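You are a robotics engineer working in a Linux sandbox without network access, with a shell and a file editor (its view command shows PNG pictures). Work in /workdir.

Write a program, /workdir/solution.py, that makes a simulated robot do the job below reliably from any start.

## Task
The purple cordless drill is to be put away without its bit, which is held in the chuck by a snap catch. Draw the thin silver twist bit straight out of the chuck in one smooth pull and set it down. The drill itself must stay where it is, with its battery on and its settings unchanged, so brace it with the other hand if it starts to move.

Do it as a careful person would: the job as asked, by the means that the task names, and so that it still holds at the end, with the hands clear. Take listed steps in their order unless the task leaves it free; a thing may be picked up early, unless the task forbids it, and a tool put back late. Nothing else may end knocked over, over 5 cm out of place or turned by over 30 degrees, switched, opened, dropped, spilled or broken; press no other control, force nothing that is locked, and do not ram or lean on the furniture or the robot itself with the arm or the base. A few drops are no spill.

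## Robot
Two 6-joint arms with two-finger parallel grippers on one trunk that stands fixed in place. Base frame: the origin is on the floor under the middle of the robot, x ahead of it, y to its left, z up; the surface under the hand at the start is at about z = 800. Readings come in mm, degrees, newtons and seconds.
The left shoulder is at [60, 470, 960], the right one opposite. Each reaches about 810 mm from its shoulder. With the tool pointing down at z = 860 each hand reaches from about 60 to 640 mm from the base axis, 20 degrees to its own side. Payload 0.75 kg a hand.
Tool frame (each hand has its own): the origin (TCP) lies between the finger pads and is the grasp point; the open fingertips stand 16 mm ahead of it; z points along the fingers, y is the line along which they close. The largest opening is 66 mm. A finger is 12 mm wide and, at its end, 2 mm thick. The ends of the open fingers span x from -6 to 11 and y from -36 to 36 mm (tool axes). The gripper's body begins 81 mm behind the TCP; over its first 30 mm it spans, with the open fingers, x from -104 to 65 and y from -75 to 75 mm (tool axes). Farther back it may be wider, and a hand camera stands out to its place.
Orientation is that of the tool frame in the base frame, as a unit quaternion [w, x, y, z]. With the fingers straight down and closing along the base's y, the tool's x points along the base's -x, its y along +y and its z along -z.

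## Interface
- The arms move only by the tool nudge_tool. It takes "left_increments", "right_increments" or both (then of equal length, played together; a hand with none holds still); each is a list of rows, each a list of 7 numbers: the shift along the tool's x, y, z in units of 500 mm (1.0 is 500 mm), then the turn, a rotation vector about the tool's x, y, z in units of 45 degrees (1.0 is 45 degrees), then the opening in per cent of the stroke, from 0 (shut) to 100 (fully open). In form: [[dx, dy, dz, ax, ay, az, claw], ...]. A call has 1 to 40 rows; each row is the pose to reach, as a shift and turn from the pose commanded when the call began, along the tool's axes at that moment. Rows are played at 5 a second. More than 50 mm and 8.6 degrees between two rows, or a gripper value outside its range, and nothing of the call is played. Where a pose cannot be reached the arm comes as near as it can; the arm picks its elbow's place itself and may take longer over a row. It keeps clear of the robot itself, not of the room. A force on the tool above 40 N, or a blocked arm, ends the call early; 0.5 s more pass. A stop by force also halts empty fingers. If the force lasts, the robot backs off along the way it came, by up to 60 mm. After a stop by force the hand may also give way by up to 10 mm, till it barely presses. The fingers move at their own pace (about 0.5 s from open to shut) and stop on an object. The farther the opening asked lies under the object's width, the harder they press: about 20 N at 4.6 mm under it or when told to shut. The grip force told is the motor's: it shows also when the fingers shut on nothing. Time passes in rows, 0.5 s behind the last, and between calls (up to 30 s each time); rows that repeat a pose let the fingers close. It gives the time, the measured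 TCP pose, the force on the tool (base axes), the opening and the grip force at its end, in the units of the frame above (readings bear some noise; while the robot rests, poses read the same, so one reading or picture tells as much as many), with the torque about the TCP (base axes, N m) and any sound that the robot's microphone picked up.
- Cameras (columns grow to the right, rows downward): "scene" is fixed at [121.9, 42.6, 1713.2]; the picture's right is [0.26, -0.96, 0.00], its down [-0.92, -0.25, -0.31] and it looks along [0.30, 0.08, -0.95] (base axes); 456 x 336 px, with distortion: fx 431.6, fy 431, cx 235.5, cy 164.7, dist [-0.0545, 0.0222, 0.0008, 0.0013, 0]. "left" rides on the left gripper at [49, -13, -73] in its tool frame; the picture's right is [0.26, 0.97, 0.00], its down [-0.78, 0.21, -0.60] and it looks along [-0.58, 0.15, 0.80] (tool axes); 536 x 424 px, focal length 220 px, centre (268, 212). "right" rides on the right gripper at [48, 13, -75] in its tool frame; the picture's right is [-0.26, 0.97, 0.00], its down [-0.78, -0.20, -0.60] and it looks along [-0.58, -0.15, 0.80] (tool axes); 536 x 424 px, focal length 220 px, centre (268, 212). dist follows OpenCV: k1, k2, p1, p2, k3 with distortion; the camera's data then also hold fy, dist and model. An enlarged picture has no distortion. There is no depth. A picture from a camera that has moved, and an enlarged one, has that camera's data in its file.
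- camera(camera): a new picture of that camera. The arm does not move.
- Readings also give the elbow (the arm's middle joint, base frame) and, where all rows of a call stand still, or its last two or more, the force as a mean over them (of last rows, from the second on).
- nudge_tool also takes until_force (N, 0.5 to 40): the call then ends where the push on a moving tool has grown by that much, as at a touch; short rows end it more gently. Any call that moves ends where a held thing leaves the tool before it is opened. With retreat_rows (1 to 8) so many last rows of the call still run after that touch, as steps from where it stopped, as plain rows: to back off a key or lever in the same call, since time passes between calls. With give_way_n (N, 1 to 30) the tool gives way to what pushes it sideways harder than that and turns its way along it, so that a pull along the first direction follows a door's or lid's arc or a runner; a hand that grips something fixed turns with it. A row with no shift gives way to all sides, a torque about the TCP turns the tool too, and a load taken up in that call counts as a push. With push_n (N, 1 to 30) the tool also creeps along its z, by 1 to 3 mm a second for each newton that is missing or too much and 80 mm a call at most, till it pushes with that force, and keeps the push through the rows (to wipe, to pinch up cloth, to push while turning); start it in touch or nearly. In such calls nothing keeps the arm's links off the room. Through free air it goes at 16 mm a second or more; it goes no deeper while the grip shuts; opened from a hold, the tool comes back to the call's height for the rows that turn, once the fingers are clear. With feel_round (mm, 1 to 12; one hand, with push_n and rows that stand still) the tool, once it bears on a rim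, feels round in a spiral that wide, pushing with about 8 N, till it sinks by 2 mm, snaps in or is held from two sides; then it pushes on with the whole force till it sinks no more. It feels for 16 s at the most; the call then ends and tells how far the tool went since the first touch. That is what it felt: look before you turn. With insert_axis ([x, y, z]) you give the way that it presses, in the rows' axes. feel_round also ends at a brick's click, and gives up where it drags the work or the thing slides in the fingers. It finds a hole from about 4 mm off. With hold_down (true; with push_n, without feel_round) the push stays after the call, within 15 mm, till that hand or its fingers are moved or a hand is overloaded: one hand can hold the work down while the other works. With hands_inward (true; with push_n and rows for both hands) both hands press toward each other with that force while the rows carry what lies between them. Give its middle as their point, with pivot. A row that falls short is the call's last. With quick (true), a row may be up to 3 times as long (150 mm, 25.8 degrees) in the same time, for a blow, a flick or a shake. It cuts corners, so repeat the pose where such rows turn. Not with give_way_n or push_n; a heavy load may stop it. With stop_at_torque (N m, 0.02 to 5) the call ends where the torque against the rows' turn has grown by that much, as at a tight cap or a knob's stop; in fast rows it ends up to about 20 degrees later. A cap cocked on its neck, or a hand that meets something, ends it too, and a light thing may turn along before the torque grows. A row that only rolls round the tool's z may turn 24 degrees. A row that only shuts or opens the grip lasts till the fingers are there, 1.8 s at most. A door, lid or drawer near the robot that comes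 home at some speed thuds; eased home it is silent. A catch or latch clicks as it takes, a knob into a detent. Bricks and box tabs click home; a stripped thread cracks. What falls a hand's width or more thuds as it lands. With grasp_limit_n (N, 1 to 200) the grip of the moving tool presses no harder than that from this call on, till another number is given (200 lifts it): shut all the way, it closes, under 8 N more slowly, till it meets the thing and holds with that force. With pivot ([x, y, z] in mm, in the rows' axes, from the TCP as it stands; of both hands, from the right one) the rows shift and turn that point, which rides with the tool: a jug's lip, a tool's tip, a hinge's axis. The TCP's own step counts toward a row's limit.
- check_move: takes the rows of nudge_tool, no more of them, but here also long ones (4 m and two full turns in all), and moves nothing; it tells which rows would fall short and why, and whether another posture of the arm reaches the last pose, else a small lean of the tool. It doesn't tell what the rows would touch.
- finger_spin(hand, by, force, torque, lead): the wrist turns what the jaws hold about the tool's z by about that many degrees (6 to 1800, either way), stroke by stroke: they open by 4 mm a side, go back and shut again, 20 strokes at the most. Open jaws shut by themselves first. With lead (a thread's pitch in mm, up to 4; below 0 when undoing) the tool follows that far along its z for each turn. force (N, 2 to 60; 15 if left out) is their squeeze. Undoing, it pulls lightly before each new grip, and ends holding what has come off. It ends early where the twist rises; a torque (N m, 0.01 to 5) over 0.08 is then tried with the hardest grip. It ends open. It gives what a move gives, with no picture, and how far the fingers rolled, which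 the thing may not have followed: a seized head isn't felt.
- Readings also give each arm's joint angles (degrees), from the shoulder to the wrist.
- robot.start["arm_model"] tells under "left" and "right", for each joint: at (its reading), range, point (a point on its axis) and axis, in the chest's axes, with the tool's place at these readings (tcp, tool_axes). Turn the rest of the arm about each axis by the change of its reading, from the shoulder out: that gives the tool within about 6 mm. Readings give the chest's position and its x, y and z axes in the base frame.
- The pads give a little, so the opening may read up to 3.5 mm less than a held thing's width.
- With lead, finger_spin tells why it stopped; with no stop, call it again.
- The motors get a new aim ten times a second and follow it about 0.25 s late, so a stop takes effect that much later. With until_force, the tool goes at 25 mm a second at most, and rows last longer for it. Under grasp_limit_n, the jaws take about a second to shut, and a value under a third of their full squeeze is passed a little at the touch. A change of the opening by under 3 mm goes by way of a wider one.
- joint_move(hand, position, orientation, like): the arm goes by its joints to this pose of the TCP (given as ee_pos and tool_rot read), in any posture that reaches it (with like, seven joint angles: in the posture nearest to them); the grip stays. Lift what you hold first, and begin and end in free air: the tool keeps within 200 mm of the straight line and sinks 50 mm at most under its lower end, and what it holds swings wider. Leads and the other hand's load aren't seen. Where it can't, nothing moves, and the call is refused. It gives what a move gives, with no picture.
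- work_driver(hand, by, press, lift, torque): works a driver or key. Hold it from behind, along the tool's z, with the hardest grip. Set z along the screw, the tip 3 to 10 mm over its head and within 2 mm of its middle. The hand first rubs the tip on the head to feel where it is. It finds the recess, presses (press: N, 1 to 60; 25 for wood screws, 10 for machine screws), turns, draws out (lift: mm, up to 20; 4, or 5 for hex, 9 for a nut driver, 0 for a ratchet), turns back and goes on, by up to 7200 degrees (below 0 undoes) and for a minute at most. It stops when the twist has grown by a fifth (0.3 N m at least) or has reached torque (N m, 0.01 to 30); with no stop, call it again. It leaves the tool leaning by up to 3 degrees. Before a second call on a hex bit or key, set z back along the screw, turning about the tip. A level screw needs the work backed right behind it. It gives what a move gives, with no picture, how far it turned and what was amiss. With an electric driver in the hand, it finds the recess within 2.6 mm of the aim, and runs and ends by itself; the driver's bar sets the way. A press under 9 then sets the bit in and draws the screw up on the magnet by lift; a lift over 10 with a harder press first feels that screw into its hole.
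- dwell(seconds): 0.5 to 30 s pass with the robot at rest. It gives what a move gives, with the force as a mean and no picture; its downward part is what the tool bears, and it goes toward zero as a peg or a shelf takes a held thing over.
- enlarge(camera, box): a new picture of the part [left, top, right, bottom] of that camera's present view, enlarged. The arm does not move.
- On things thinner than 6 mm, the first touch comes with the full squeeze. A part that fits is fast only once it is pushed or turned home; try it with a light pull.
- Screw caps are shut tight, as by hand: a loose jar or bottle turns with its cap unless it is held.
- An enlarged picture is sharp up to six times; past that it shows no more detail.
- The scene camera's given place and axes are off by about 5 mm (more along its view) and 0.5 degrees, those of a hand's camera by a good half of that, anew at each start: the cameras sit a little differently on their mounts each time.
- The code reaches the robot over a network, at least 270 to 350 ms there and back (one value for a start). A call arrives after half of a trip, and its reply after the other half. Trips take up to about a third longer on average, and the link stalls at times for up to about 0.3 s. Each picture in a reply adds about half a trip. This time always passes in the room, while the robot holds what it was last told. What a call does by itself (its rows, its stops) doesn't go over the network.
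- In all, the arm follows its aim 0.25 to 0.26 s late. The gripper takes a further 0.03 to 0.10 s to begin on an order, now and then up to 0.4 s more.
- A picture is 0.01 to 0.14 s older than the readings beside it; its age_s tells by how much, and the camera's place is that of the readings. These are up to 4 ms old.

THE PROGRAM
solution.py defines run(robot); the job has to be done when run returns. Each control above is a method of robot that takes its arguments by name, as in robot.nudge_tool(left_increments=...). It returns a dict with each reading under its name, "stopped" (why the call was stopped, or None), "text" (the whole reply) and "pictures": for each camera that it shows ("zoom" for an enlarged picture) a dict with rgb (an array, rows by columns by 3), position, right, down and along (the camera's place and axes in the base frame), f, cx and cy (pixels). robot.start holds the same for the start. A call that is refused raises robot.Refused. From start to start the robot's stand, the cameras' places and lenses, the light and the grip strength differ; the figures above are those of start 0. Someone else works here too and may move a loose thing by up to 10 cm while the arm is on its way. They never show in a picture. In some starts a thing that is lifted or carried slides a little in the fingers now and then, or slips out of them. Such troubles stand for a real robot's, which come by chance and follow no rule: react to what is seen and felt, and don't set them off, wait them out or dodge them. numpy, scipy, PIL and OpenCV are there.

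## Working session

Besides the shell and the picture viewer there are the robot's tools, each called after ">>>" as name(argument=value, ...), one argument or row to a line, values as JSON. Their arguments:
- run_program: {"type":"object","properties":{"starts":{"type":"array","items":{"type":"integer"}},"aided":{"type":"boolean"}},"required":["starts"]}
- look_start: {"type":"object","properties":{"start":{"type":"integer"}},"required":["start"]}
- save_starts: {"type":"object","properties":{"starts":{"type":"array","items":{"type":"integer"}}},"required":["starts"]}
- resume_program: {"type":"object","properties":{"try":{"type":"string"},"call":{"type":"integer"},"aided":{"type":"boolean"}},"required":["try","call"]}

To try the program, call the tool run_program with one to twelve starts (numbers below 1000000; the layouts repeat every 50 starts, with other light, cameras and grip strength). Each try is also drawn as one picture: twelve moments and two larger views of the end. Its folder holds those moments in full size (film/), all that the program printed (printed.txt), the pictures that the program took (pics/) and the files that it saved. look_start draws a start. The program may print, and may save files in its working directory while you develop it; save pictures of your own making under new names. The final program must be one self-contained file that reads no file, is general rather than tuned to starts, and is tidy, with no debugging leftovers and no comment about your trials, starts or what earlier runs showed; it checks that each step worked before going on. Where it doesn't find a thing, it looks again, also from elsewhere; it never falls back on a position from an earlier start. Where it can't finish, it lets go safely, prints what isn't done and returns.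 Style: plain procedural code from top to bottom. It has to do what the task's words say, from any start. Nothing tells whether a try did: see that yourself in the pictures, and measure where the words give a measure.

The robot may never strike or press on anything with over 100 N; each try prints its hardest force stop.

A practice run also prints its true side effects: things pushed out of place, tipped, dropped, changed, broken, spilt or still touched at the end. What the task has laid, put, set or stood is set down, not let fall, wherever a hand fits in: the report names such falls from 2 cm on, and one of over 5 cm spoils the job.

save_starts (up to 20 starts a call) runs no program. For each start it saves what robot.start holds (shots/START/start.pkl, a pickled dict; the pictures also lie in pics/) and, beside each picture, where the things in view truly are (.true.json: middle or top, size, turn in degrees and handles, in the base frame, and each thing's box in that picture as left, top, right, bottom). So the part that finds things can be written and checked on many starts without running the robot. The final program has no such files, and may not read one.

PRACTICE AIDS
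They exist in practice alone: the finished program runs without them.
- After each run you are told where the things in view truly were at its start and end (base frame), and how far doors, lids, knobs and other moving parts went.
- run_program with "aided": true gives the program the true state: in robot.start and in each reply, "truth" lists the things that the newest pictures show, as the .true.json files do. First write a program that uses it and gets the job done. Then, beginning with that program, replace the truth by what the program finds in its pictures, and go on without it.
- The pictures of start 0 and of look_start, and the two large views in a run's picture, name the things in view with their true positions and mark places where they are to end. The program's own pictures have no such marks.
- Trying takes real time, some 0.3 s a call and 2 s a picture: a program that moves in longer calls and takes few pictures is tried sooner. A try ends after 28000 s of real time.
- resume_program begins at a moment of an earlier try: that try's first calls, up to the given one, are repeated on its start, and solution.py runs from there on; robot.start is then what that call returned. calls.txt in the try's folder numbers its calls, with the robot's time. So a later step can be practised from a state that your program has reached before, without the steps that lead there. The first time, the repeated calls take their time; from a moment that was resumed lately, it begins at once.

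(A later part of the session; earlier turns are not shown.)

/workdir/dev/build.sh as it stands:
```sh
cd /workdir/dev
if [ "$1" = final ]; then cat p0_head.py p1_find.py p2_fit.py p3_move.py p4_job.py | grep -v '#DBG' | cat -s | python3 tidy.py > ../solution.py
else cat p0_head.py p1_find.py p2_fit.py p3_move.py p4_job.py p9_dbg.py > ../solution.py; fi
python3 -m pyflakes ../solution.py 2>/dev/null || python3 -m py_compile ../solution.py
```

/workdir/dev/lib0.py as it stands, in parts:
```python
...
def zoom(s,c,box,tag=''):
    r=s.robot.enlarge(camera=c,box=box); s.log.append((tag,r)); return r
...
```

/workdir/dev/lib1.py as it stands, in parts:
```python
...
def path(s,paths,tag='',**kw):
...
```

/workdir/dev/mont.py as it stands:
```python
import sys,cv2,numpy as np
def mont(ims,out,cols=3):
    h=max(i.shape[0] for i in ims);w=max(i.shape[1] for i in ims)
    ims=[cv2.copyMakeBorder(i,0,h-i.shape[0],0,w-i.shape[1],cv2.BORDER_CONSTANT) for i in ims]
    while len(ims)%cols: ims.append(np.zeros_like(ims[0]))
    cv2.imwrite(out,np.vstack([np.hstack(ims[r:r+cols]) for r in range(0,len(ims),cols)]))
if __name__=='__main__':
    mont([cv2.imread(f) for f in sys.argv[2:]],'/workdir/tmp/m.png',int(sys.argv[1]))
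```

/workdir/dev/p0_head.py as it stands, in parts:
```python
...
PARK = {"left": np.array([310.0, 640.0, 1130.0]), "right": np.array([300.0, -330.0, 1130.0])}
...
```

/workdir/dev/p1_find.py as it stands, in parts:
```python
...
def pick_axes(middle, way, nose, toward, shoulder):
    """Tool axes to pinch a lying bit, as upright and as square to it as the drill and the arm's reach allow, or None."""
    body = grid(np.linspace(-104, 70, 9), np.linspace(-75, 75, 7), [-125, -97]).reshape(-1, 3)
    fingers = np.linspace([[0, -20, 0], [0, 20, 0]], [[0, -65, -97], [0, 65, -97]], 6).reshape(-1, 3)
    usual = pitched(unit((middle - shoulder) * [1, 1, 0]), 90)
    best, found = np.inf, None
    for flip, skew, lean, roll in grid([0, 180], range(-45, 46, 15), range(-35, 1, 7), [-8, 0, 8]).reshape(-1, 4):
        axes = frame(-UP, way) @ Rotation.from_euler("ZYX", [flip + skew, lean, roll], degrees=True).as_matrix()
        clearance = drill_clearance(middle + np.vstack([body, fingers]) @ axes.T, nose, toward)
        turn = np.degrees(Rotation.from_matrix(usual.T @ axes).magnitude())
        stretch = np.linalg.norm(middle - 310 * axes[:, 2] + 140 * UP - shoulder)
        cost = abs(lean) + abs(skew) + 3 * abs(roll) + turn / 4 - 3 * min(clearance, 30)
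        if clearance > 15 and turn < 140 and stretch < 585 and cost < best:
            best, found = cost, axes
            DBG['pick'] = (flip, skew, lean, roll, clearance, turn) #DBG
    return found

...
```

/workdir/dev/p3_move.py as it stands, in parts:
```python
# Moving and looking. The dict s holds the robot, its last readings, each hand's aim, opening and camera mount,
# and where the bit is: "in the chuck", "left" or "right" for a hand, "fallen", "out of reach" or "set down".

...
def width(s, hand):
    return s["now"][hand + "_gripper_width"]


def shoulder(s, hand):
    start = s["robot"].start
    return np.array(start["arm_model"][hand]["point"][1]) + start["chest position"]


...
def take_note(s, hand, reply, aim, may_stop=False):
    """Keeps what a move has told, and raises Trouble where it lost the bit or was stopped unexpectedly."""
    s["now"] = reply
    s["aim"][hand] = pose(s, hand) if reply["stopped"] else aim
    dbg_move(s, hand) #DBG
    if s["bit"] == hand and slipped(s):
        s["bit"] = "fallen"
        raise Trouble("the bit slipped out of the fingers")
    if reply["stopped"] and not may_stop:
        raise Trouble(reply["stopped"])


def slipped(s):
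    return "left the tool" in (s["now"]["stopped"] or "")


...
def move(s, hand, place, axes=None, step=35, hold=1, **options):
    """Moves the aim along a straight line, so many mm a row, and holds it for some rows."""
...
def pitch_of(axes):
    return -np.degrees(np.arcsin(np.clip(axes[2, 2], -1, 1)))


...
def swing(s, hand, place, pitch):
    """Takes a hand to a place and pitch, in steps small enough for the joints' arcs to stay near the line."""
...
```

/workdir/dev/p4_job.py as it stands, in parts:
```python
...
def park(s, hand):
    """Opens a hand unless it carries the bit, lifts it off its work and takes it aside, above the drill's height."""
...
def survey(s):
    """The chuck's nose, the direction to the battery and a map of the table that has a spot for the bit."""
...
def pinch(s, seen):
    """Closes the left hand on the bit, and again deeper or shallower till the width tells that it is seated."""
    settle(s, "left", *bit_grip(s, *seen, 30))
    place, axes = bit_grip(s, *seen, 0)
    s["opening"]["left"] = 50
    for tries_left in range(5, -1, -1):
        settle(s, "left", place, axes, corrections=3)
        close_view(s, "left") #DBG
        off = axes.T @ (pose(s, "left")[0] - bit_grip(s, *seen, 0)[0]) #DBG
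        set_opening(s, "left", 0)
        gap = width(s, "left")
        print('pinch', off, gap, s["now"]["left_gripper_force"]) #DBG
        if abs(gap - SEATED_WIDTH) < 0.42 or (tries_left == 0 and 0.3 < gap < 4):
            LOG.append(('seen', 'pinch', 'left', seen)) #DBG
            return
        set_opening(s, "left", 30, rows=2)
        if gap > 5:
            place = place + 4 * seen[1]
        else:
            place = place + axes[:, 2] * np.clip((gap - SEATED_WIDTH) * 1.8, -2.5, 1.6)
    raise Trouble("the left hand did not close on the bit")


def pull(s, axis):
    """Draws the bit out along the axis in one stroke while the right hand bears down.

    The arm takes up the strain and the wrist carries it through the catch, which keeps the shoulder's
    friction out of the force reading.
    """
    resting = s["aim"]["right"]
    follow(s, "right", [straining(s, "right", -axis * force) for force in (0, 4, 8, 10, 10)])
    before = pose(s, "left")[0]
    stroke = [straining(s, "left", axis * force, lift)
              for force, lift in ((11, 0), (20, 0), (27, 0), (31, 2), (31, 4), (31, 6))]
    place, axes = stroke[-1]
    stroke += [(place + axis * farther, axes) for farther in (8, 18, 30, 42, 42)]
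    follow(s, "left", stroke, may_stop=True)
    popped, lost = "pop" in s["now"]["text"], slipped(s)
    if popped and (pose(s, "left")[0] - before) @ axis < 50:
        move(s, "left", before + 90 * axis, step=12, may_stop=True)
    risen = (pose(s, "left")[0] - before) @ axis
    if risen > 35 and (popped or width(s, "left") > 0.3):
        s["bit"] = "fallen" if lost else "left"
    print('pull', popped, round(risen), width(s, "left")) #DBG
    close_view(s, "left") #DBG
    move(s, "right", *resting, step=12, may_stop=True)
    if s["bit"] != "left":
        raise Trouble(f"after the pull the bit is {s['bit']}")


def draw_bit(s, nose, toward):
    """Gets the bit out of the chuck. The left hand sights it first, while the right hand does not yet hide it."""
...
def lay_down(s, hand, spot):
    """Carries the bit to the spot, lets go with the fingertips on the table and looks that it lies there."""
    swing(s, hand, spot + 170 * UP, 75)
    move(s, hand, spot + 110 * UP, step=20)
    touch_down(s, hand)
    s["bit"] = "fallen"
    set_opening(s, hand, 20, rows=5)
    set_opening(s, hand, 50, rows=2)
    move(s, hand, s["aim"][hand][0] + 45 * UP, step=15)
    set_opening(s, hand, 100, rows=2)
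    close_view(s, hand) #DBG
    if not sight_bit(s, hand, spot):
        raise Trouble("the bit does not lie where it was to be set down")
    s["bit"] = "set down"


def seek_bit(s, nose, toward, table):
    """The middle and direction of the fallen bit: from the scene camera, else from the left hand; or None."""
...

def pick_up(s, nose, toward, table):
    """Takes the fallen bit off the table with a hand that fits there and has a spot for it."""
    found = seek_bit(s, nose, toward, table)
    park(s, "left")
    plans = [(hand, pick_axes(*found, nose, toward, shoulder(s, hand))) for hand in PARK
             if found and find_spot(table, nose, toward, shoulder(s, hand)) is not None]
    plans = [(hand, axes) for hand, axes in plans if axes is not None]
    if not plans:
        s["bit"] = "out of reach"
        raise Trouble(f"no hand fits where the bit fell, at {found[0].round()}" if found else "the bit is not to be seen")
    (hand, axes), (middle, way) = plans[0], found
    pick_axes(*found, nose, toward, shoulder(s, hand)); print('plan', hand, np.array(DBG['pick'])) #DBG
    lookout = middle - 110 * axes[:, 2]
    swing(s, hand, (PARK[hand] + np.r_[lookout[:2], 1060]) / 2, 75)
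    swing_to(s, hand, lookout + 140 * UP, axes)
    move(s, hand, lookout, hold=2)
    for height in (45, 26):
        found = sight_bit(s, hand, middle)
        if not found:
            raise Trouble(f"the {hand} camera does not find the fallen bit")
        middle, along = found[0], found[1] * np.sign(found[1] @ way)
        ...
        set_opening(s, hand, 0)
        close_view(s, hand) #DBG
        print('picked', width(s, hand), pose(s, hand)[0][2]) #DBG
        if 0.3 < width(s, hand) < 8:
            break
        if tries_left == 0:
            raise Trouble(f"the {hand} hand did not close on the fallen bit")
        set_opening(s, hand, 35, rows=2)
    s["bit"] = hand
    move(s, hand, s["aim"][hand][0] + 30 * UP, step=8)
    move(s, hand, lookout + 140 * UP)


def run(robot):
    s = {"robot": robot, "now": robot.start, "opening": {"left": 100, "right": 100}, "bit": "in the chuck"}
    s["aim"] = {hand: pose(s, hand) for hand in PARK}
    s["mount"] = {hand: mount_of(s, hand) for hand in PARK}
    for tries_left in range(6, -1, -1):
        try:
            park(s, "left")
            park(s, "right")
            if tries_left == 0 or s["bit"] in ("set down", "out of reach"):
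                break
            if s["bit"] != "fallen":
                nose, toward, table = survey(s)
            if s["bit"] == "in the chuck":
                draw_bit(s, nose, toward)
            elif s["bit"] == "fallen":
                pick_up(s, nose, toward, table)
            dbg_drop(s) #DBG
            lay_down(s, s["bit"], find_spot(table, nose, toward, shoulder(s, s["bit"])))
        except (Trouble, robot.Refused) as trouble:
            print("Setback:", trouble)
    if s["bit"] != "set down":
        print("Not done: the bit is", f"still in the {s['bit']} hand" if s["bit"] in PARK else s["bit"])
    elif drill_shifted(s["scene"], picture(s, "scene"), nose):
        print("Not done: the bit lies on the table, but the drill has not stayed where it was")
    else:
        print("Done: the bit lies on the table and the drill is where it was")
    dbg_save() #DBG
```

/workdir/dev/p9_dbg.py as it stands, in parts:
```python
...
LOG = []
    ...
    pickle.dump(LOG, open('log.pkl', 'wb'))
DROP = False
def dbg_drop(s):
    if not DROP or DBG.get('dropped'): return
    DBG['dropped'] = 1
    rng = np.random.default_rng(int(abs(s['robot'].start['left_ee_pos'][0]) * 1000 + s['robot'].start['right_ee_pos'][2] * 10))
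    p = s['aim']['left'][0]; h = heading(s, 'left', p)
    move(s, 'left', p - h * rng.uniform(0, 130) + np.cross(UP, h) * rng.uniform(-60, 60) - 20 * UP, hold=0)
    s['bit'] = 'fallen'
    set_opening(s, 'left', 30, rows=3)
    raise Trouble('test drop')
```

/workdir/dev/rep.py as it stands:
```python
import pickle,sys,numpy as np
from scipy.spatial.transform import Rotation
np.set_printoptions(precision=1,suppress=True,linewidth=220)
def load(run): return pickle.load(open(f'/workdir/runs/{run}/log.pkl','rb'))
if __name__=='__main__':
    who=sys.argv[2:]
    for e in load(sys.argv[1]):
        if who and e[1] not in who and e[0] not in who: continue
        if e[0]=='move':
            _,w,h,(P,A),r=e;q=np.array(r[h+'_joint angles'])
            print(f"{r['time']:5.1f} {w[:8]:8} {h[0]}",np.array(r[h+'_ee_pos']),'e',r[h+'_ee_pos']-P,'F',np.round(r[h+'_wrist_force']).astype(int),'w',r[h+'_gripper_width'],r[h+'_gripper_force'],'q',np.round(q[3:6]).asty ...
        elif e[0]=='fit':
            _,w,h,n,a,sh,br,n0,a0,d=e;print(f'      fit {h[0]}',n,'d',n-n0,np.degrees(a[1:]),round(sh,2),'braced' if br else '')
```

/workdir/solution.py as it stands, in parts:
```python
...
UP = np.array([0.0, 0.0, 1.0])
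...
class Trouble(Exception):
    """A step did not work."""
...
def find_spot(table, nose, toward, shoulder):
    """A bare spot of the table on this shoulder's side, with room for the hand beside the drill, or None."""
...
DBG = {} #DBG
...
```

View /workdir/tmp/m.png

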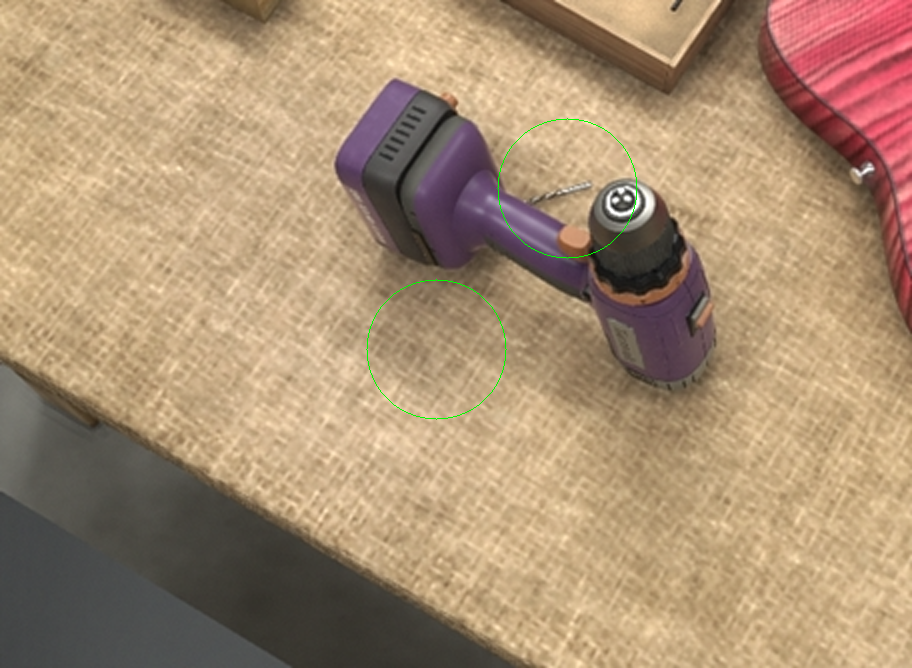

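```bash
cd /workdir/dev; python3 - <<'E'
import cv2,glob,numpy as np
from mont import mont
ims=[]
for r in ['052_start28','055_start28','054_start28','051_start28']:
    p=sorted(glob.glob(f'/workdir/runs/{r}/pics/*zoom.png'))[-1]
    im=cv2.imread(p);im=(255*(im/255.)**.6).astype(np.uint8);cv2.putText(im,r,(5,30),0,.9,(0,255,255),2);ims.append(im)
mont(ims,'/workdir/tmp/m.png',2)
E
grep -h "twist bit" ../runs/037_start9/* -r --include=*.txt | head -3; cat ../runs/037_start9/printed.txt; for r in 042_start14 042_start16 042_start6 042_start9; do echo $r; grep -E "seek|plan|Setback|Done|Not done" ../runs/$r/printed.txt; done
```

```text
survey [511.5 105.3 992. ] [399.5 361.3 800. ]
pinch [ 1.   0.6 -0.7] 1.7 33.1
STOP pull stopped in row 11 (left hand): the held thing left the tool; the commanded pose is now the
pull True 91 0.0
touch 817.6 0.0
042_start14
Setback: test drop
seek 0.035 None
seek 0.066 (array([556.9, -96.5, 802. ]), array([1., 0., 0.]))
Setback: it found no way there; nothing moved
seek 0.038 None
seek 0.066 (array([555.4, -95. , 802. ]), array([1., 0., 0.]))
Setback: it found no way there; nothing moved
seek 0.034 None
seek 0.07 (array([712.9, 383.5, 802. ]), array([1., 0., 0.]))
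Setback: it found no way there; nothing moved
seek 0.035 None
seek 0.067 (array([711.4, 383.5, 802. ]), array([1., 0., 0.]))
Setback: it found no way there; nothing moved
seek 0.036 None
seek 0.066 (array([555.4, -95. , 802. ]), array([1., 0., 0.]))
Setback: it found no way there; nothing moved
Not done: the bit is fallen
042_start16
Setback: test drop
seek 0.06 (array([410.5, 180.5, 802. ]), array([-0.2,  1. ,  0. ]))
Setback: no hand fits where the fallen bit lies, at [411. 180. 802.]
Not done: the bit is out of reach
042_start6
Setback: test drop
seek 0.035 None
seek 0.136 (array([449.1, -49.3, 802. ]), array([-0.4,  0.9,  0. ]))
Setback: it found no way there; nothing moved
seek 0.033 None
seek 0.127 (array([447.1, -48.5, 802. ]), array([-0.4,  0.9,  0. ]))
Setback: it found no way there; nothing moved
seek 0.031 None
seek 0.141 (array([447.7, -49.9, 802. ]), array([-0.4,  0.9,  0. ]))
Setback: it found no way there; nothing moved
seek 0.035 None
seek 0.131 (array([447.1, -48.5, 802. ]), array([-0.4,  0.9,  0. ]))
Setback: it found no way there; nothing moved
seek 0.034 None
seek 0.136 (array([447.7, -49.9, 802. ]), array([-0.4,  0.9,  0. ]))
Setback: it found no way there; nothing moved
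Not done: the bit is fallen
042_start9
Setback: test drop
seek 0.04 None
seek 0.118 (array([577.5, -27.6, 802. ]), array([-0.6,  0.8,  0. ]))
Setback: it found no way there; nothing moved
seek 0.037 None
seek 0.119 (array([577.5, -27.6, 802. ]), array([-0.6,  0.8,  0. ]))
Setback: it found no way there; nothing moved
seek 0.041 None
seek 0.116 (array([577.5, -27.6, 802. ]), array([-0.6,  0.8,  0. ]))
Setback: it found no way there; nothing moved
seek 0.038 None
seek 0.128 (array([576.6, -26.4, 802. ]), array([-0.6,  0.8,  0. ]))
Setback: it found no way there; nothing moved
seek 0.038 None
seek 0.122 (array([577.5, -27.6, 802. ]), array([-0.6,  0.8,  0. ]))
Setback: it found no way there; nothing moved
Not done: the bit is fallen
```

View /workdir/tmp/m.png

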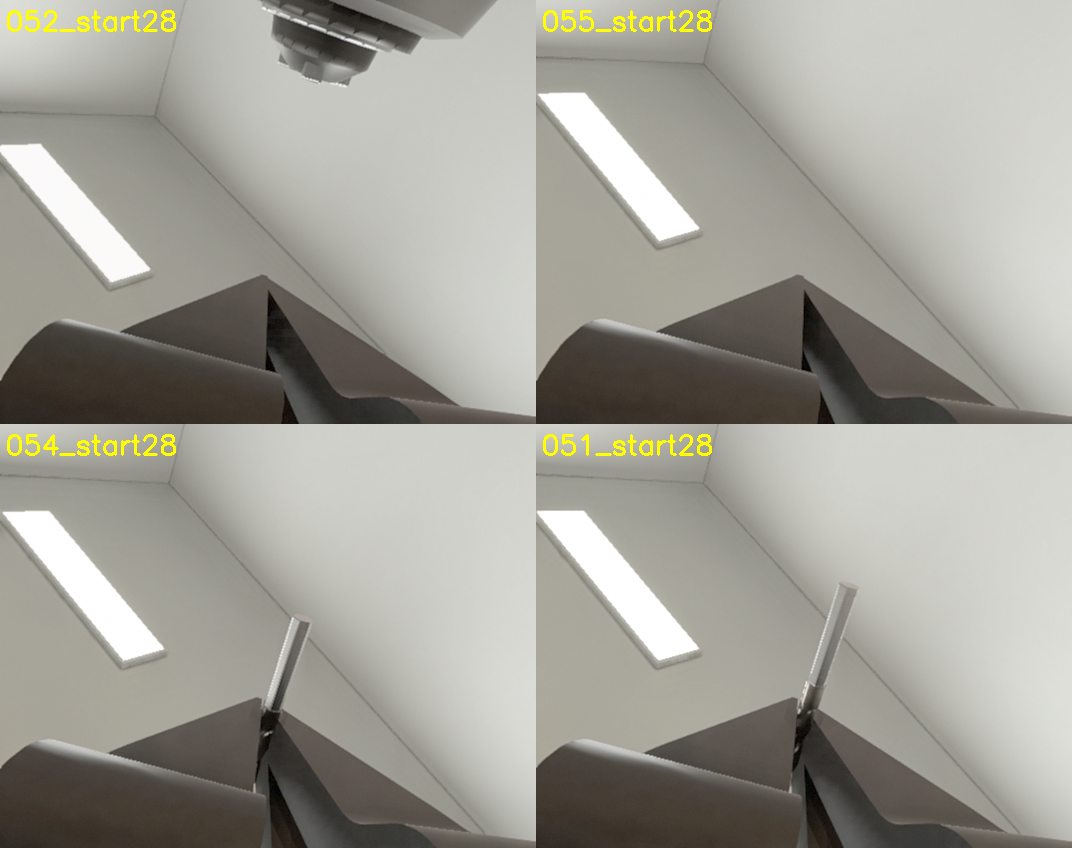

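```bash
cd /workdir/dev; sh build.sh; cat > cov.py <<'E'
import sys,pickle,json,numpy as np,time
exec(''.join(open(f).read() for f in('p0_head.py','p1_find.py')))
np.set_printoptions(precision=1,suppress=True,linewidth=200)
st=pickle.load(open('/workdir/shots/28/start.pkl','rb'))
m=st['arm_model']['left'];P=np.array(m['point'])+st['chest position']
print(P,m['range'],np.array(m['tcp'])+st['chest position'])
print('upper',np.linalg.norm(P[3]-P[1]),'fore',np.linalg.norm(P[5]-P[3]),'hand',np.linalg.norm(np.array(m['tcp'])+st['chest position']-P[5]))
sh={h:np.array(st['arm_model'][h]['point'][1])+st['chest position'] for h in PARK}
nose,toward=np.array([466,147,992.]),np.array([0.03,1,0.])
for al in (-40,0,40,70,100,140,200):
    row=[]
    for ac in (-150,-110,-85,-70,-55,55,70,85,110,150):
        t=''
        for a in range(0,180,30):
            way=np.array([np.cos(np.radians(a)),np.sin(np.radians(a)),0])
            mid=np.array([466+ac,147+al,802.])
            t+='L' if pick_axes(mid,way,nose,toward,sh['left']) is not None else 'R' if pick_axes(mid,way,nose,toward,sh['right']) is not None else '.'
        row.append(t)
    print('%4d'%al,*row)
E
time python3 cov.py
```

```text
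[[  60.   469.9  912. ]
 [  60.   469.9  960. ]
 [  60.   469.9  960. ]
 [ 105.1  434.  1260.4]
 [ 260.1  310.4 1287. ]
 [ 337.6  248.6 1300.3]
 [ 336.7  249.3 1195.5]] [[-175.0, 175.0], [-104.0, 70.0], [0.0, 0.0], [2.0, 178.0], [-175.0, 175.0], [-105.0, 126.0], [-175.0, 175.0]] [ 336.   249.9 1100.5]
upper 305.8806630043816 fore 300.03569787610274 hand 199.8106353525757
 -40 LLLLLL LLLLLL LLL.LL ...... ...... ...... ...... ...... ...... ......
   0 LLLLLL LLLLLL LLL.LL ...... ...... ...... ...... ...... ...... ......
  40 LLLLLL LLLLLL LLL.LL ...... ...... ...... ...... ...... ...... ......
  70 LLLLLL LLLLLL LLL.LL LL..LL ...... ...... ...... ...... ...... ......
 100 LLLLLL LLLLLL LLLLLL LLLLLL ...... ...... ...... ...... ...... ......
 140 LLLLLL LLLLLL LLLLLL LLL.LL ...... ...... ...... ...... ...... ......
 200 LLLLLL LLLLLL LLLLLL LLLLLL LLLLLL .LLLL. .LLLL. .LLLLL .LLLLL L.LLLL
real	1m29.043s
user	1m27.166s
sys	0m0.133s
```

```bash
cd /workdir/dev; python3 - <<'E'
import re
s=open('p1_find.py').read()
s=s.replace('range(-35, 1, 7)','range(-42, 1, 7)')
s=s.replace('"""Tool axes to pinch a lying bit, as upright and as square to it as the drill and the arm\'s reach allow, or None."""','"""Tool axes to pinch a lying bit, as upright and square to it as the drill and the reach allow, or None."""')
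open('p1_find.py','w').write(s)
E
sed -i 's/for al in (.*/for al in (0,40,70,100,140):/; s/for ac in (.*/for ac in (-85,-70,-62,-55,-45):/' cov.py; python3 cov.py | tail -5
python3 - <<'E'
import glob,os,numpy as np
from rep import load
for p in sorted(glob.glob('/workdir/runs/050*'))+['/workdir/runs/037_start9','/workdir/runs/047_start14','/workdir/runs/049_start6']:
    r=os.path.basename(p)
    v=[(e[4]['left_gripper_width'],e[4]['left_gripper_force']) for e in load(r) if e[0]=='move' and e[4]['left_gripper_force']>3]
    v=np.array(v);print(r,len(v),v[0],v.min(0),v.max(0))
E
```

```text
   0 LLLLLL LLL.LL LL..LL ...... ......
  40 LLLLLL LLL.LL LL..LL LL..LL ......
  70 LLLLLL LLL.LL LL..LL ...... ......
 100 LLLLLL LLLLLL LLLLLL LLL..L ......
 140 LLLLLL LLLLLL LLL.LL LL...L ......
050_start20 10 [ 1.1 34. ] [ 1.1 32.5] [ 1.3 34. ]
050_start21 10 [ 1.4 31.1] [ 1.3 30.7] [ 1.4 31.5]
050_start22 10 [ 1.4 29.8] [ 1.2 29.4] [ 1.4 30.1]
050_start23 10 [ 0.9 32.9] [ 0.8 32.5] [ 0.9 33.3]
050_start24 10 [ 1.2 32.8] [ 1.  32.5] [ 1.2 33.3]
050_start25 10 [ 1.5 27.4] [ 1.2 26.2] [ 1.5 27.6]
050_start26 10 [ 0.9 32.4] [ 0.8 32.3] [ 0.9 33.2]
050_start28 10 [ 1.4 23. ] [ 0.1 22.3] [ 1.4 23.4]
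050_start29 10 [ 1.5 33.1] [ 1.  32.6] [ 1.5 33.1]
050_start30 10 [ 1.1 29.4] [ 0.9 29.4] [ 1.1 30.3]
050_start31 10 [ 1.2 23.1] [ 0.3 22.4] [ 1.2 23.3]
050_start9 10 [ 1.4 32.9] [ 1.  32.5] [ 1.4 33.3]
037_start9 10 [ 1.7 33.1] [ 0.  25.4] [ 1.7 33.1]
047_start14 7 [ 2.9 33.2] [ 2.9 32.8] [ 2.9 33.2]
049_start6 7 [ 2.6 32.5] [ 0.2 23.3] [ 2.6 33.7]
```

```bash
cd /workdir/dev; cat ../runs/049_start6/printed.txt; python3 rep.py 049_start6 | tail -16 | cut -c1-220
```

```text
seek 0.082 (array([324.3, 206. , 802. ]), array([-0.1,  1. ,  0. ]))
plan left [ 0.  45.  35.   0.  28.5 89.8]
bit left 0.117 [-17.6  -4.9   0. ]
bit left 0.095 [-0.2  1.5  0. ]
touch 11.2 29.9
picked 2.6 811.1
STOP touch_down stopped in row 12 (left hand): the held thing left the tool; the commanded pose is now the
Setback the bit slipped out of the fingers
fallen
 97.8 pick_up  l [ 296.1  400.4 1091.4] e [-1.2  1.9 -3.6] F [-6  2 -8] w 65.9 0.0 q [114   0  82] 
 99.9 pick_up  l [ 284.1  159.7 1027.5] e [-0.5  2.7 -4.6] F [-5 16 -6] w 65.9 0.0 q [ 84 -30 100] 
102.0 pick_up  l [284.2 158.3 889.9] e [-0.4  1.3 -2.2] F [ 0 -2  6] w 65.9 0.1 q [ 98 -30  79] 
105.2 pick_up  l [298.7 190.6 857. ] e [-1.2 -0.4 -1.4] F [ 1 -4  6] w 65.9 0.0 q [106 -33  71] 
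107.7 pick_up  l [299.5 193.  837.5] e [-1.2 -1.2 -1.1] F [ 0 -2  6] w 65.9 0.1 q [108 -34  68] 
109.2 set_open l [299.5 194.  836.8] e [-1.2 -0.2 -1.8] F [ 1 -3  5] w 30.2 0.0 q [108 -34  68] 
116.0 touch_do l [299.6 194.5 811.2] e [0. 0. 0.] F [ 0 -2  2] w 29.9 1.2 q [108 -35  65] stopped in row 30 (left hand): the force on the tool changed by as much as was asked; the commanded pose now lies on the row's lin
117.1 pick_up  l [299.7 194.5 811.2] e [0.1 0.  4. ] F [-2 -1  7] w 30.4 0.9 q [108 -35  65] 
119.0 set_open l [299.7 194.3 811.1] e [ 0.1 -0.2  3.9] F [-2  6  7] w 2.6 32.5 q [108 -35  65] 
121.4 pick_up  l [297.2 198.7 828.9] e [-2.4  4.2 -8.3] F [  2  -3 -10] w 2.6 33.7 q [108 -34  68] 
123.6 pick_up  l [ 284.9  157.1 1020.7] e [  0.3   0.1 -11.4] F [ 1 -1 -9] w 2.6 33.0 q [ 84 -30 100] 
125.8 lay_down l [317.7 353.1 963.2] e [-0.4 -1.  -6.8] F [12 -6  2] w 2.6 32.9 q [130   0  56] 
127.5 lay_down l [318.4 355.8 910. ] e [0.3 1.7 0. ] F [ 0 -1  8] w 2.6 33.3 q [138   0  42] 
131.6 touch_do l [321.6 352.9 842.9] e [ 3.5 -1.2  4.9] F [ 3 -2 11] w 2.6 33.0 q [144   0  25] 
134.8 touch_do l [318.7 354.1 828.5] e [0. 0. 0.] F [ 4 -2 -1] w 0.2 23.3 q [145   1  22] stopped in row 12 (left hand): the held thing left the tool; the commanded pose is now the measured one
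```

```bash
cd /workdir/dev; cp p4_job.py p4_job_v3.py.bak; cp p3_move.py p3_move_v3.py.bak; python3 - <<'E'
def sub(f,*pairs):
    s=open(f).read()
    for a,b in pairs:
        assert s.count(a)==1,(f,a,s.count(a))
        s=s.replace(a,b)
    open(f,'w').write(s)
sub('p3_move.py',
('''# and where the bit is: "in the chuck", "left" or "right" for a hand, "fallen", "out of reach" or "set down".''',
 '''# and where the bit is: "in the chuck", "left" or "right" for a hand, "fallen", "lost", "out of reach" or "set down".'''),
('''    if s["bit"] == hand and slipped(s):''','''    if s["bit"] == hand and slipped(s, hand):'''),
('''def slipped(s):
    return "left the tool" in (s["now"]["stopped"] or "")
''','''def slipped(s, hand):
    """Whether the robot felt the bit go, or the fingers are shut on nothing, which takes less force than the bit did."""
    empty = width(s, hand) < 0.3 and squeeze(s, hand) < 0.85 * s["squeeze"]
    return empty or "left the tool" in (s["now"]["stopped"] or "")
'''.replace('which takes less force than the bit did','which takes less force')),
('''def shoulder(s, hand):''','''def squeeze(s, hand):
    return s["now"][hand + "_gripper_force"]


def shoulder(s, hand):'''))
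sub('p4_job.py',
('''            LOG.append(('seen', 'pinch', 'left', seen)) #DBG
''','''            LOG.append(('seen', 'pinch', 'left', seen)) #DBG
            s["squeeze"], s["laying pitch"] = squeeze(s, "left"), 75
'''),
('''    popped, lost = "pop" in s["now"]["text"], slipped(s)
''','''    popped, lost = "pop" in s["now"]["text"], slipped(s, "left")
'''),
('''    if risen > 35 and (popped or width(s, "left") > 0.3):
''','''    lost = lost or slipped(s, "left")
    if risen > 35 and (popped or not lost):
'''),
('''    swing(s, hand, spot + 170 * UP, 75)
''','''    swing(s, hand, spot + 170 * UP, s["laying pitch"])
'''),
('''    """Takes the fallen bit off the table with a hand that fits there and has a spot for it."""
    found = seek_bit(s, nose, toward, table)
    park(s, "left")
    plans = [(hand, pick_axes(*found, nose, toward, shoulder(s, hand))) for hand in PARK
             if found and find_spot(table, nose, toward, shoulder(s, hand)) is not None]
    plans = [(hand, axes) for hand, axes in plans if axes is not None]
    if not plans:
        s["bit"] = "out of reach"
        raise Trouble(f"no hand fits where the bit fell, at {found[0].round()}" if found else "the bit is not to be seen")
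    (hand, axes), (middle, way) = plans[0], found
    pick_axes(*found, nose, toward, shoulder(s, hand)); print('plan', hand, np.array(DBG['pick'])) #DBG
''','''    """Takes the fallen bit off the table with a hand that fits there and has a spot for it."""
    plans = [(hand, pick_axes(middle, way, nose, toward, shoulder(s, hand))) for hand in PARK
             if find_spot(table, nose, toward, shoulder(s, hand)) is not None]
    plans = [(hand, axes) for hand, axes in plans if axes is not None]
    if not plans:
        s["bit"] = "out of reach"
        raise Trouble(f"no hand fits where the bit fell, at {middle.round()}")
    hand, axes = plans[0]
    pick_axes(middle, way, nose, toward, shoulder(s, hand)); print('plan', hand, np.array(DBG['pick'])) #DBG
'''),
('def pick_up(s, nose, toward, table):','def pick_up(s, middle, way, nose, toward, table):'),
('''    s["bit"] = hand
''','''    s["bit"], s["squeeze"], s["laying pitch"] = hand, squeeze(s, hand), min(75, pitch_of(axes) + 15)
'''),
('''            if tries_left == 0 or s["bit"] in ("set down", "out of reach"):
                break
            if s["bit"] != "fallen":
                nose, toward, table = survey(s)
            if s["bit"] == "in the chuck":
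                draw_bit(s, nose, toward)
            elif s["bit"] == "fallen":
                pick_up(s, nose, toward, table)
''','''            if tries_left == 0 or s["bit"] in ("set down", "lost", "out of reach"):
                break
            if s["bit"] != "fallen":
                nose, toward, table = survey(s)
            else:
                found = seek_bit(s, nose, toward, table)
                park(s, "left")
                if found:
                    pick_up(s, *found, nose, toward, table)
                else:
                    s["bit"] = "lost"
            if s["bit"] in ("in the chuck", "lost"):  # a lost bit may have slid back into the chuck
                draw_bit(s, nose, toward)
'''))
sub('p9_dbg.py',('''    move(s, 'left', p - h * rng.uniform(0, 130) + np.cross(UP, h) * rng.uniform(-60, 60) - 20 * UP, hold=0)
''','''    move(s, 'left', p - h * rng.uniform(0, 25) - 20 * UP, hold=0)
'''),('DROP = False','DROP = True'))
E
sh build.sh; grep -n "^DROP" ../solution.py
```

```text
885:DROP = True
```

>>> run_program(
  starts=[1,6,9,14,16,28],
)

```text
start 1: the program ran to its end; ended at 103 s after 57 calls; force stops 0; side effects: none; picture: runs/057_start1/film.png
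truly, at the start (base frame, mm): drill chuck middle [415.0, 40.0, 963.0], turned to -0.0 degrees (shut 0.0, open 360.0); twist bit middle [416.0, 50.0, 1001.0], turned -92.0 degrees; drill clutch ring middle [415.0, 33.0, 933.0], turned to 300.0 degrees (shut 0.0, open 300.0); drill trigger middle [416.0, 71.0, 897.0], slid to -0.0 (shut 0.0, open 8.0); drill gear switch middle [414.0, -13.0, 898.0], slid to 0.0 (shut 0.0, open 10.0); drill direction switch middle [420.0, 50.0, 887.0], slid to -4.0 (shut -4.0, open 4.0); cordless drill middle [415.0, 73.0, 862.0], turned -92.0 degrees; battery latch middle [458.0, 184.0, 889.0], turned to -0.0 degrees (shut 0.0, open 10.0); drill battery middle [420.0, 189.0, 859.0], turned -92.0 degrees; guitar tone knob middle [570.0, -183.0, 853.0], turned to 150.0 degrees (shut 0.0, open 300.0); guitar volume knob middle [598.0, -199.0, 853.0], turned to 0.0 degrees (shut 0.0, open 300.0)
truly, at the end (base frame, mm): drill chuck middle [415.0, 40.0, 963.0], turned to 1.2 degrees (shut 0.0, open 360.0); sanding block middle [530.0, 560.0, 815.0], turned -10.0 degrees; drill gear switch middle [414.0, -14.0, 898.0], slid to 0.0 (shut 0.0, open 10.0); guitar tone knob middle [570.0, -183.0, 853.0], turned to 150.0 degrees (shut 0.0, open 300.0); drill clutch ring middle [415.0, 32.0, 933.0], turned to 300.0 degrees (shut 0.0, open 300.0); guitar volume knob middle [598.0, -199.0, 853.0], turned to 0.0 degrees (shut 0.0, open 300.0); yellow felt pad middle [620.0, 640.0, 823.0], turned -90.0 degrees; pickup selector switch middle [627.0, -213.0, 858.0], turned to -28.0 degrees (shut -28.0, open 28.0)
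truly, parts that move: drill chuck turns from 0 (shut) to 360 (open) degrees: -0 at the start, -0 to 1.2 on the way, 1.2 at the end; drill clutch ring turns from 0 (shut) to 300 (open) degrees: 300 at the start, 300 to 300 on the way, 300 at the end; drill trigger slides from 0 (shut) to 8 (open) mm: -0 at the start, -0 to -0 on the way, -0 at the end; drill gear switch slides from 0 (shut) to 10 (open) mm: 0 at the start, 0 to 0 on the way, 0 at the end; drill direction switch slides from -4 (shut) to 4 (open) mm: -4 at the start, -4 to -4 on the way, -4 at the end; battery latch turns from 0 (shut) to 10 (open) degrees: -0 at the start, -0 to -0 on the way, -0 at the end; guitar tone knob turns from 0 (shut) to 300 (open) degrees: 150 at the start, 150 to 150 on the way, 150 at the end; guitar volume knob turns from 0 (shut) to 300 (open) degrees: 0 at the start, 0 to 0 on the way, 0 at the end
survey [399.2  62.4 992. ] [319.2 358.4 800. ]
pinch [ 1.8 -0.1 -0.2] 1.6 30.6
pull True 99 0.3
Setback: test drop
seek 0.048 None
seek 0.05 None
seek 0.054 (array([362.8, 121.8, 802. ]), array([-0.4,  0.9,  0. ]))
Setback: no hand fits where the bit fell, at [363. 122. 802.]
Not done: the bit is out of reach

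start 6: the program ran to its end; ended at 153 s after 84 calls; force stops 0; side effects: none; picture: runs/057_start6/film.png
truly, at the start (base frame, mm): drill chuck middle [416.0, 90.0, 963.0], turned to -0.0 degrees (shut 0.0, open 360.0); twist bit middle [416.0, 100.0, 1001.0], turned -92.0 degrees; drill clutch ring middle [415.0, 83.0, 933.0], turned to 300.0 degrees (shut 0.0, open 300.0); drill trigger middle [416.0, 121.0, 897.0], slid to -0.0 (shut 0.0, open 8.0); drill battery middle [420.0, 239.0, 859.0], turned -92.0 degrees; drill gear switch middle [414.0, 37.0, 898.0], slid to 0.0 (shut 0.0, open 10.0); cordless drill middle [415.0, 123.0, 862.0], turned -92.0 degrees; guitar tone knob middle [570.0, -133.0, 853.0], turned to 150.0 degrees (shut 0.0, open 300.0); guitar volume knob middle [598.0, -149.0, 853.0], turned to 0.0 degrees (shut 0.0, open 300.0)
truly, at the end (base frame, mm): drill chuck middle [416.0, 90.0, 963.0], turned to 0.1 degrees (shut 0.0, open 360.0); sanding block middle [530.0, 610.0, 815.0], turned -10.0 degrees; twist bit middle [315.0, 355.0, 802.0], turned 67.0 degrees; guitar tone knob middle [570.0, -133.0, 853.0], turned to 150.0 degrees (shut 0.0, open 300.0); yellow felt pad middle [620.0, 690.0, 823.0], turned -90.0 degrees; ash test board middle [590.0, 470.0, 821.0], turned 0.0 degrees; drill gear switch middle [414.0, 36.0, 898.0], slid to 0.0 (shut 0.0, open 10.0); guitar volume knob middle [598.0, -149.0, 853.0], turned to 0.0 degrees (shut 0.0, open 300.0)
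truly, parts that move: drill chuck turns from 0 (shut) to 360 (open) degrees: -0 at the start, -0 to 0.2 on the way, 0.1 at the end; drill clutch ring turns from 0 (shut) to 300 (open) degrees: 300 at the start, 300 to 300 on the way, 300 at the end; drill trigger slides from 0 (shut) to 8 (open) mm: -0 at the start, -0 to -0 on the way, -0 at the end; drill gear switch slides from 0 (shut) to 10 (open) mm: 0 at the start, 0 to 0 on the way, 0 at the end; guitar tone knob turns from 0 (shut) to 300 (open) degrees: 150 at the start, 150 to 150 on the way, 150 at the end; guitar volume knob turns from 0 (shut) to 300 (open) degrees: 0 at the start, 0 to 0 on the way, 0 at the end; battery latch turns from 0 (shut) to 10 (open) degrees: -0 at the start, -0 to -0 on the way, -0 at the end; drill direction switch slides from -4 (shut) to 4 (open) mm: -4 at the start, -4 to -4 on the way, -4 at the end
survey [418.8  98.2 992. ] [318.8 354.2 800. ]
pinch [ 0.2  0.5 -0.3] 1.4 33.1
pull True 92 1.3
Setback: test drop
seek 0.088 (array([336.5, 147.5, 802. ]), array([-1. ,  0.3,  0. ]))
plan left [  0.    0.  -42.    0.   28.4  53.2]
bit left 0.095 [-15.1  -6.    0. ]
bit left 0.113 [1.8 1.2 0. ]
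touch 15.0 30.1
picked 2.7 815.1
touch 20.8 2.7
bit left 0.148 [3.4 0.2 2. ]
Done: the bit lies on the table and the drill is where it was

start 9: the program ran to its end; ended at 147 s after 83 calls; force stops 0; side effects: drill bit was dropped, not set down; picture: runs/057_start9/film.png
truly, at the start (base frame, mm): drill chuck middle [516.0, 90.0, 963.0], turned to -0.0 degrees (shut 0.0, open 360.0); twist bit middle [516.0, 100.0, 1001.0], turned -92.0 degrees; drill clutch ring middle [515.0, 83.0, 933.0], turned to 300.0 degrees (shut 0.0, open 300.0); drill trigger middle [516.0, 121.0, 897.0], slid to -0.0 (shut 0.0, open 8.0); cordless drill middle [515.0, 123.0, 862.0], turned -92.0 degrees; drill gear switch middle [514.0, 37.0, 898.0], slid to 0.0 (shut 0.0, open 10.0); drill battery middle [520.0, 239.0, 859.0], turned -92.0 degrees; battery latch middle [558.0, 234.0, 889.0], turned to -0.0 degrees (shut 0.0, open 10.0)
truly, at the end (base frame, mm): drill chuck middle [516.0, 90.0, 963.0], turned to -0.0 degrees (shut 0.0, open 360.0); twist bit middle [417.0, 357.0, 802.0], turned 74.0 degrees; sanding block middle [630.0, 610.0, 815.0], turned -10.0 degrees
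truly, parts that move: drill chuck turns from 0 (shut) to 360 (open) degrees: -0 at the start, -0.1 to 0.4 on the way, -0 at the end; drill clutch ring turns from 0 (shut) to 300 (open) degrees: 300 at the start, 300 to 300 on the way, 300 at the end; drill trigger slides from 0 (shut) to 8 (open) mm: -0 at the start, -0 to -0 on the way, -0 at the end; drill gear switch slides from 0 (shut) to 10 (open) mm: 0 at the start, 0 to 0 on the way, 0 at the end; battery latch turns from 0 (shut) to 10 (open) degrees: -0 at the start, -0 to -0 on the way, -0 at the end; guitar tone knob turns from 0 (shut) to 300 (open) degrees: 150 at the start, 150 to 150 on the way, 150 at the end; guitar volume knob turns from 0 (shut) to 300 (open) degrees: 0 at the start, 0 to 0 on the way, 0 at the end; drill direction switch slides from -4 (shut) to 4 (open) mm: -4 at the start, -4 to -4 on the way, -4 at the end
survey [511.5 105.3 992. ] [399.5 361.3 800. ]
pinch [ 0.6  1.  -0.4] 1.2 32.8
pull True 102 1.3
Setback: test drop
seek 0.088 (array([441.9, 211.5, 802. ]), array([-0.8,  0.6,  0. ]))
plan left [  0.  -30.  -42.    0.   32.9  50.2]
bit left 0.086 [-1.  -5.3  0. ]
bit left 0.081 [-4.3  2.   0. ]
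touch 18.4 29.8
picked 2.9 819.4
touch 18.3 2.9
bit left 0.147 [-1.2  1.8  2. ]
Done: the bit lies on the table and the drill is where it was

start 14: the program ran to its end; ended at 152 s after 87 calls; force stops 0; side effects: none; picture: runs/057_start14/film.png
truly, at the start (base frame, mm): drill chuck middle [465.0, 40.0, 963.0], turned to -0.0 degrees (shut 0.0, open 360.0); drill clutch ring middle [465.0, 33.0, 933.0], turned to 300.0 degrees (shut 0.0, open 300.0); drill gear switch middle [464.0, -13.0, 898.0], slid to 0.0 (shut 0.0, open 10.0); drill trigger middle [466.0, 71.0, 897.0], slid to -0.0 (shut 0.0, open 8.0); cordless drill middle [465.0, 73.0, 862.0], turned -92.0 degrees; sanding block middle [580.0, 560.0, 815.0], turned -10.0 degrees; drill battery middle [470.0, 189.0, 859.0], turned -92.0 degrees; guitar tone knob middle [620.0, -183.0, 853.0], turned to 150.0 degrees (shut 0.0, open 300.0); yellow felt pad middle [670.0, 640.0, 823.0], turned -90.0 degrees
truly, at the end (base frame, mm): drill chuck middle [465.0, 40.0, 963.0], turned to -0.0 degrees (shut 0.0, open 360.0); sanding block middle [580.0, 560.0, 815.0], turned -10.0 degrees; drill gear switch middle [464.0, -14.0, 898.0], slid to 0.0 (shut 0.0, open 10.0); drill clutch ring middle [465.0, 32.0, 933.0], turned to 300.0 degrees (shut 0.0, open 300.0); guitar tone knob middle [620.0, -183.0, 853.0], turned to 150.0 degrees (shut 0.0, open 300.0)
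truly, parts that move: drill chuck turns from 0 (shut) to 360 (open) degrees: -0 at the start, -0.2 to 0.1 on the way, -0 at the end; drill clutch ring turns from 0 (shut) to 300 (open) degrees: 300 at the start, 300 to 300 on the way, 300 at the end; drill gear switch slides from 0 (shut) to 10 (open) mm: 0 at the start, 0 to 0 on the way, 0 at the end; drill trigger slides from 0 (shut) to 8 (open) mm: -0 at the start, -0 to -0 on the way, -0 at the end; guitar tone knob turns from 0 (shut) to 300 (open) degrees: 150 at the start, 150 to 150 on the way, 150 at the end; guitar volume knob turns from 0 (shut) to 300 (open) degrees: 0 at the start, 0 to 0 on the way, 0 at the end; battery latch turns from 0 (shut) to 10 (open) degrees: -0 at the start, -0 to -0 on the way, -0 at the end; drill direction switch slides from -4 (shut) to 4 (open) mm: -4 at the start, -4 to -4 on the way, -4 at the end
survey [467.4  46.  992. ] [355.4 298.  800. ]
pinch [ 2.5 -0.2  0.5] 1.3 32.9
pull True 100 0.0
Setback: test drop
seek 0.087 (array([401. , 270.6, 802. ]), array([-0.4,  0.9,  0. ]))
plan left [  0.    0.  -35.    0.   33.8  51. ]
bit left 0.093 [ 5.4 -0.7  0. ]
bit left 0.117 [-7.3  4.8  0. ]
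touch 21.5 29.7
picked 2.3 822.2
touch 22.1 2.3
touch 22.1 2.3
bit left 0.143 [-7.3 -6.   2. ]
Done: the bit lies on the table and the drill is where it was

start 16: the program ran to its end; ended at 87 s after 55 calls; force stops 0; side effects: drill bit was dropped, not set down; picture: runs/057_start16/film.png
truly, at the start (base frame, mm): drill chuck middle [465.0, 140.0, 963.0], turned to -0.0 degrees (shut 0.0, open 360.0); twist bit middle [466.0, 150.0, 1001.0], turned -92.0 degrees; drill clutch ring middle [465.0, 133.0, 933.0], turned to 300.0 degrees (shut 0.0, open 300.0); drill trigger middle [466.0, 171.0, 897.0], slid to -0.0 (shut 0.0, open 8.0); battery latch middle [508.0, 285.0, 889.0], turned to -0.0 degrees (shut 0.0, open 10.0); drill battery middle [470.0, 289.0, 859.0], turned -92.0 degrees; cordless drill middle [465.0, 173.0, 862.0], turned -92.0 degrees; drill gear switch middle [464.0, 87.0, 898.0], slid to 0.0 (shut 0.0, open 10.0); guitar tone knob middle [620.0, -83.0, 853.0], turned to 150.0 degrees (shut 0.0, open 300.0); guitar volume knob middle [648.0, -99.0, 853.0], turned to 0.0 degrees (shut 0.0, open 300.0)
truly, at the end (base frame, mm): drill chuck middle [465.0, 140.0, 963.0], turned to 1.7 degrees (shut 0.0, open 360.0); sanding block middle [580.0, 660.0, 815.0], turned -10.0 degrees
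truly, parts that move: drill chuck turns from 0 (shut) to 360 (open) degrees: -0 at the start, -0 to 1.7 on the way, 1.7 at the end; drill clutch ring turns from 0 (shut) to 300 (open) degrees: 300 at the start, 300 to 300 on the way, 300 at the end; drill trigger slides from 0 (shut) to 8 (open) mm: -0 at the start, -0 to -0 on the way, -0 at the end; battery latch turns from 0 (shut) to 10 (open) degrees: -0 at the start, -0 to -0 on the way, -0 at the end; drill gear switch slides from 0 (shut) to 10 (open) mm: 0 at the start, 0 to 0 on the way, 0 at the end; guitar tone knob turns from 0 (shut) to 300 (open) degrees: 150 at the start, 150 to 150 on the way, 150 at the end; guitar volume knob turns from 0 (shut) to 300 (open) degrees: 0 at the start, 0 to 0 on the way, 0 at the end
survey [470.8 154.2 992. ] [358.8 398.2 800. ]
pinch [ 0.4  0.6 -0.7] 1.2 24.4
pull True 94 1.1
Setback: test drop
seek 0.105 (array([411.4, 216.2, 802. ]), array([-0.,  1.,  0.]))
Setback: no hand fits where the bit fell, at [411. 216. 802.]
Not done: the bit is out of reach

start 28: the program ran to its end; ended at 237 s after 124 calls; force stops 0; side effects: none; picture: runs/057_start28/film.png
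truly, at the start (base frame, mm): drill chuck middle [465.0, 140.0, 963.0], turned to -0.0 degrees (shut 0.0, open 360.0); twist bit middle [466.0, 150.0, 1001.0], turned -92.0 degrees; drill clutch ring middle [465.0, 133.0, 933.0], turned to 300.0 degrees (shut 0.0, open 300.0); drill trigger middle [466.0, 171.0, 897.0], slid to -0.0 (shut 0.0, open 8.0); drill battery middle [470.0, 289.0, 859.0], turned -92.0 degrees; cordless drill middle [465.0, 173.0, 862.0], turned -92.0 degrees; drill gear switch middle [464.0, 87.0, 898.0], slid to 0.0 (shut 0.0, open 10.0); guitar tone knob middle [620.0, -83.0, 853.0], turned to 150.0 degrees (shut 0.0, open 300.0); guitar volume knob middle [648.0, -99.0, 853.0], turned to 0.0 degrees (shut 0.0, open 300.0)
truly, at the end (base frame, mm): drill chuck middle [465.0, 140.0, 963.0], turned to 1.0 degrees (shut 0.0, open 360.0); twist bit middle [357.0, 400.0, 802.0], turned -103.0 degrees; sanding block middle [580.0, 660.0, 815.0], turned -10.0 degrees
truly, parts that move: drill chuck turns from 0 (shut) to 360 (open) degrees: -0 at the start, -0 to 1 on the way, 1 at the end; drill clutch ring turns from 0 (shut) to 300 (open) degrees: 300 at the start, 300 to 300 on the way, 300 at the end; drill trigger slides from 0 (shut) to 8 (open) mm: -0 at the start, -0 to -0 on the way, -0 at the end; drill gear switch slides from 0 (shut) to 10 (open) mm: 0 at the start, 0 to 0 on the way, 0 at the end; guitar tone knob turns from 0 (shut) to 300 (open) degrees: 150 at the start, 150 to 150 on the way, 150 at the end; guitar volume knob turns from 0 (shut) to 300 (open) degrees: 0 at the start, 0 to 0 on the way, 0 at the end; pickup selector switch turns from -28 (shut) to 28 (open) degrees: -28 at the start, -28 to -28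 on the way, -28 at the end; battery latch turns from 0 (shut) to 10 (open) degrees: -0 at the start, -0 to -0 on the way, -0 at the end
survey [472.6 146.  992. ] [352.6 398.  800. ]
pinch [1.4 0.1 0.1] 1.2 22.6
pull True 93 0.8
Setback: test drop
seek 0.085 (array([400.9, 322.2, 802. ]), array([-0.,  1.,  0.]))
plan left [  0.  -45.  -42.    0.   17.4  46.1]
bit left 0.07 [-11.7   9.4   0. ]
bit left 0.082 [ 1.4 -3.1  0. ]
touch 14.8 30.0
picked 2.5 814.5
Setback: the bit slipped out of the fingers
seek 0.106 (array([399.8, 325.6, 802. ]), array([-0.7,  0.7,  0. ]))
plan left [  0.  -15.  -42.    0.   25.4  42.4]
bit left 0.088 [-9.7  7.3  0. ]
bit left 0.09 [-3.1 -3.2  0. ]
touch 15.0 30.1
picked 2.8 814.9
STOP pick_up stopped in row 5 (left hand): the held thing left the tool; the commanded pose is now the 
Setback: the bit slipped out of the fingers
seek 0.091 (array([371.3, 336.7, 802. ]), array([-0.9,  0.5,  0. ]))
plan left [  0.    0.  -35.    0.   34.3  35.3]
bit left 0.114 [-2.6  4.8  0. ]
bit left 0.122 [-6.6  3.5  0. ]
touch 20.9 29.8
picked 0.2 821.0
picked 3.2 817.6
touch 20.5 2.9
bit left 0.138 [-6.   6.4  2. ]
Done: the bit lies on the table and the drill is where it was
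```

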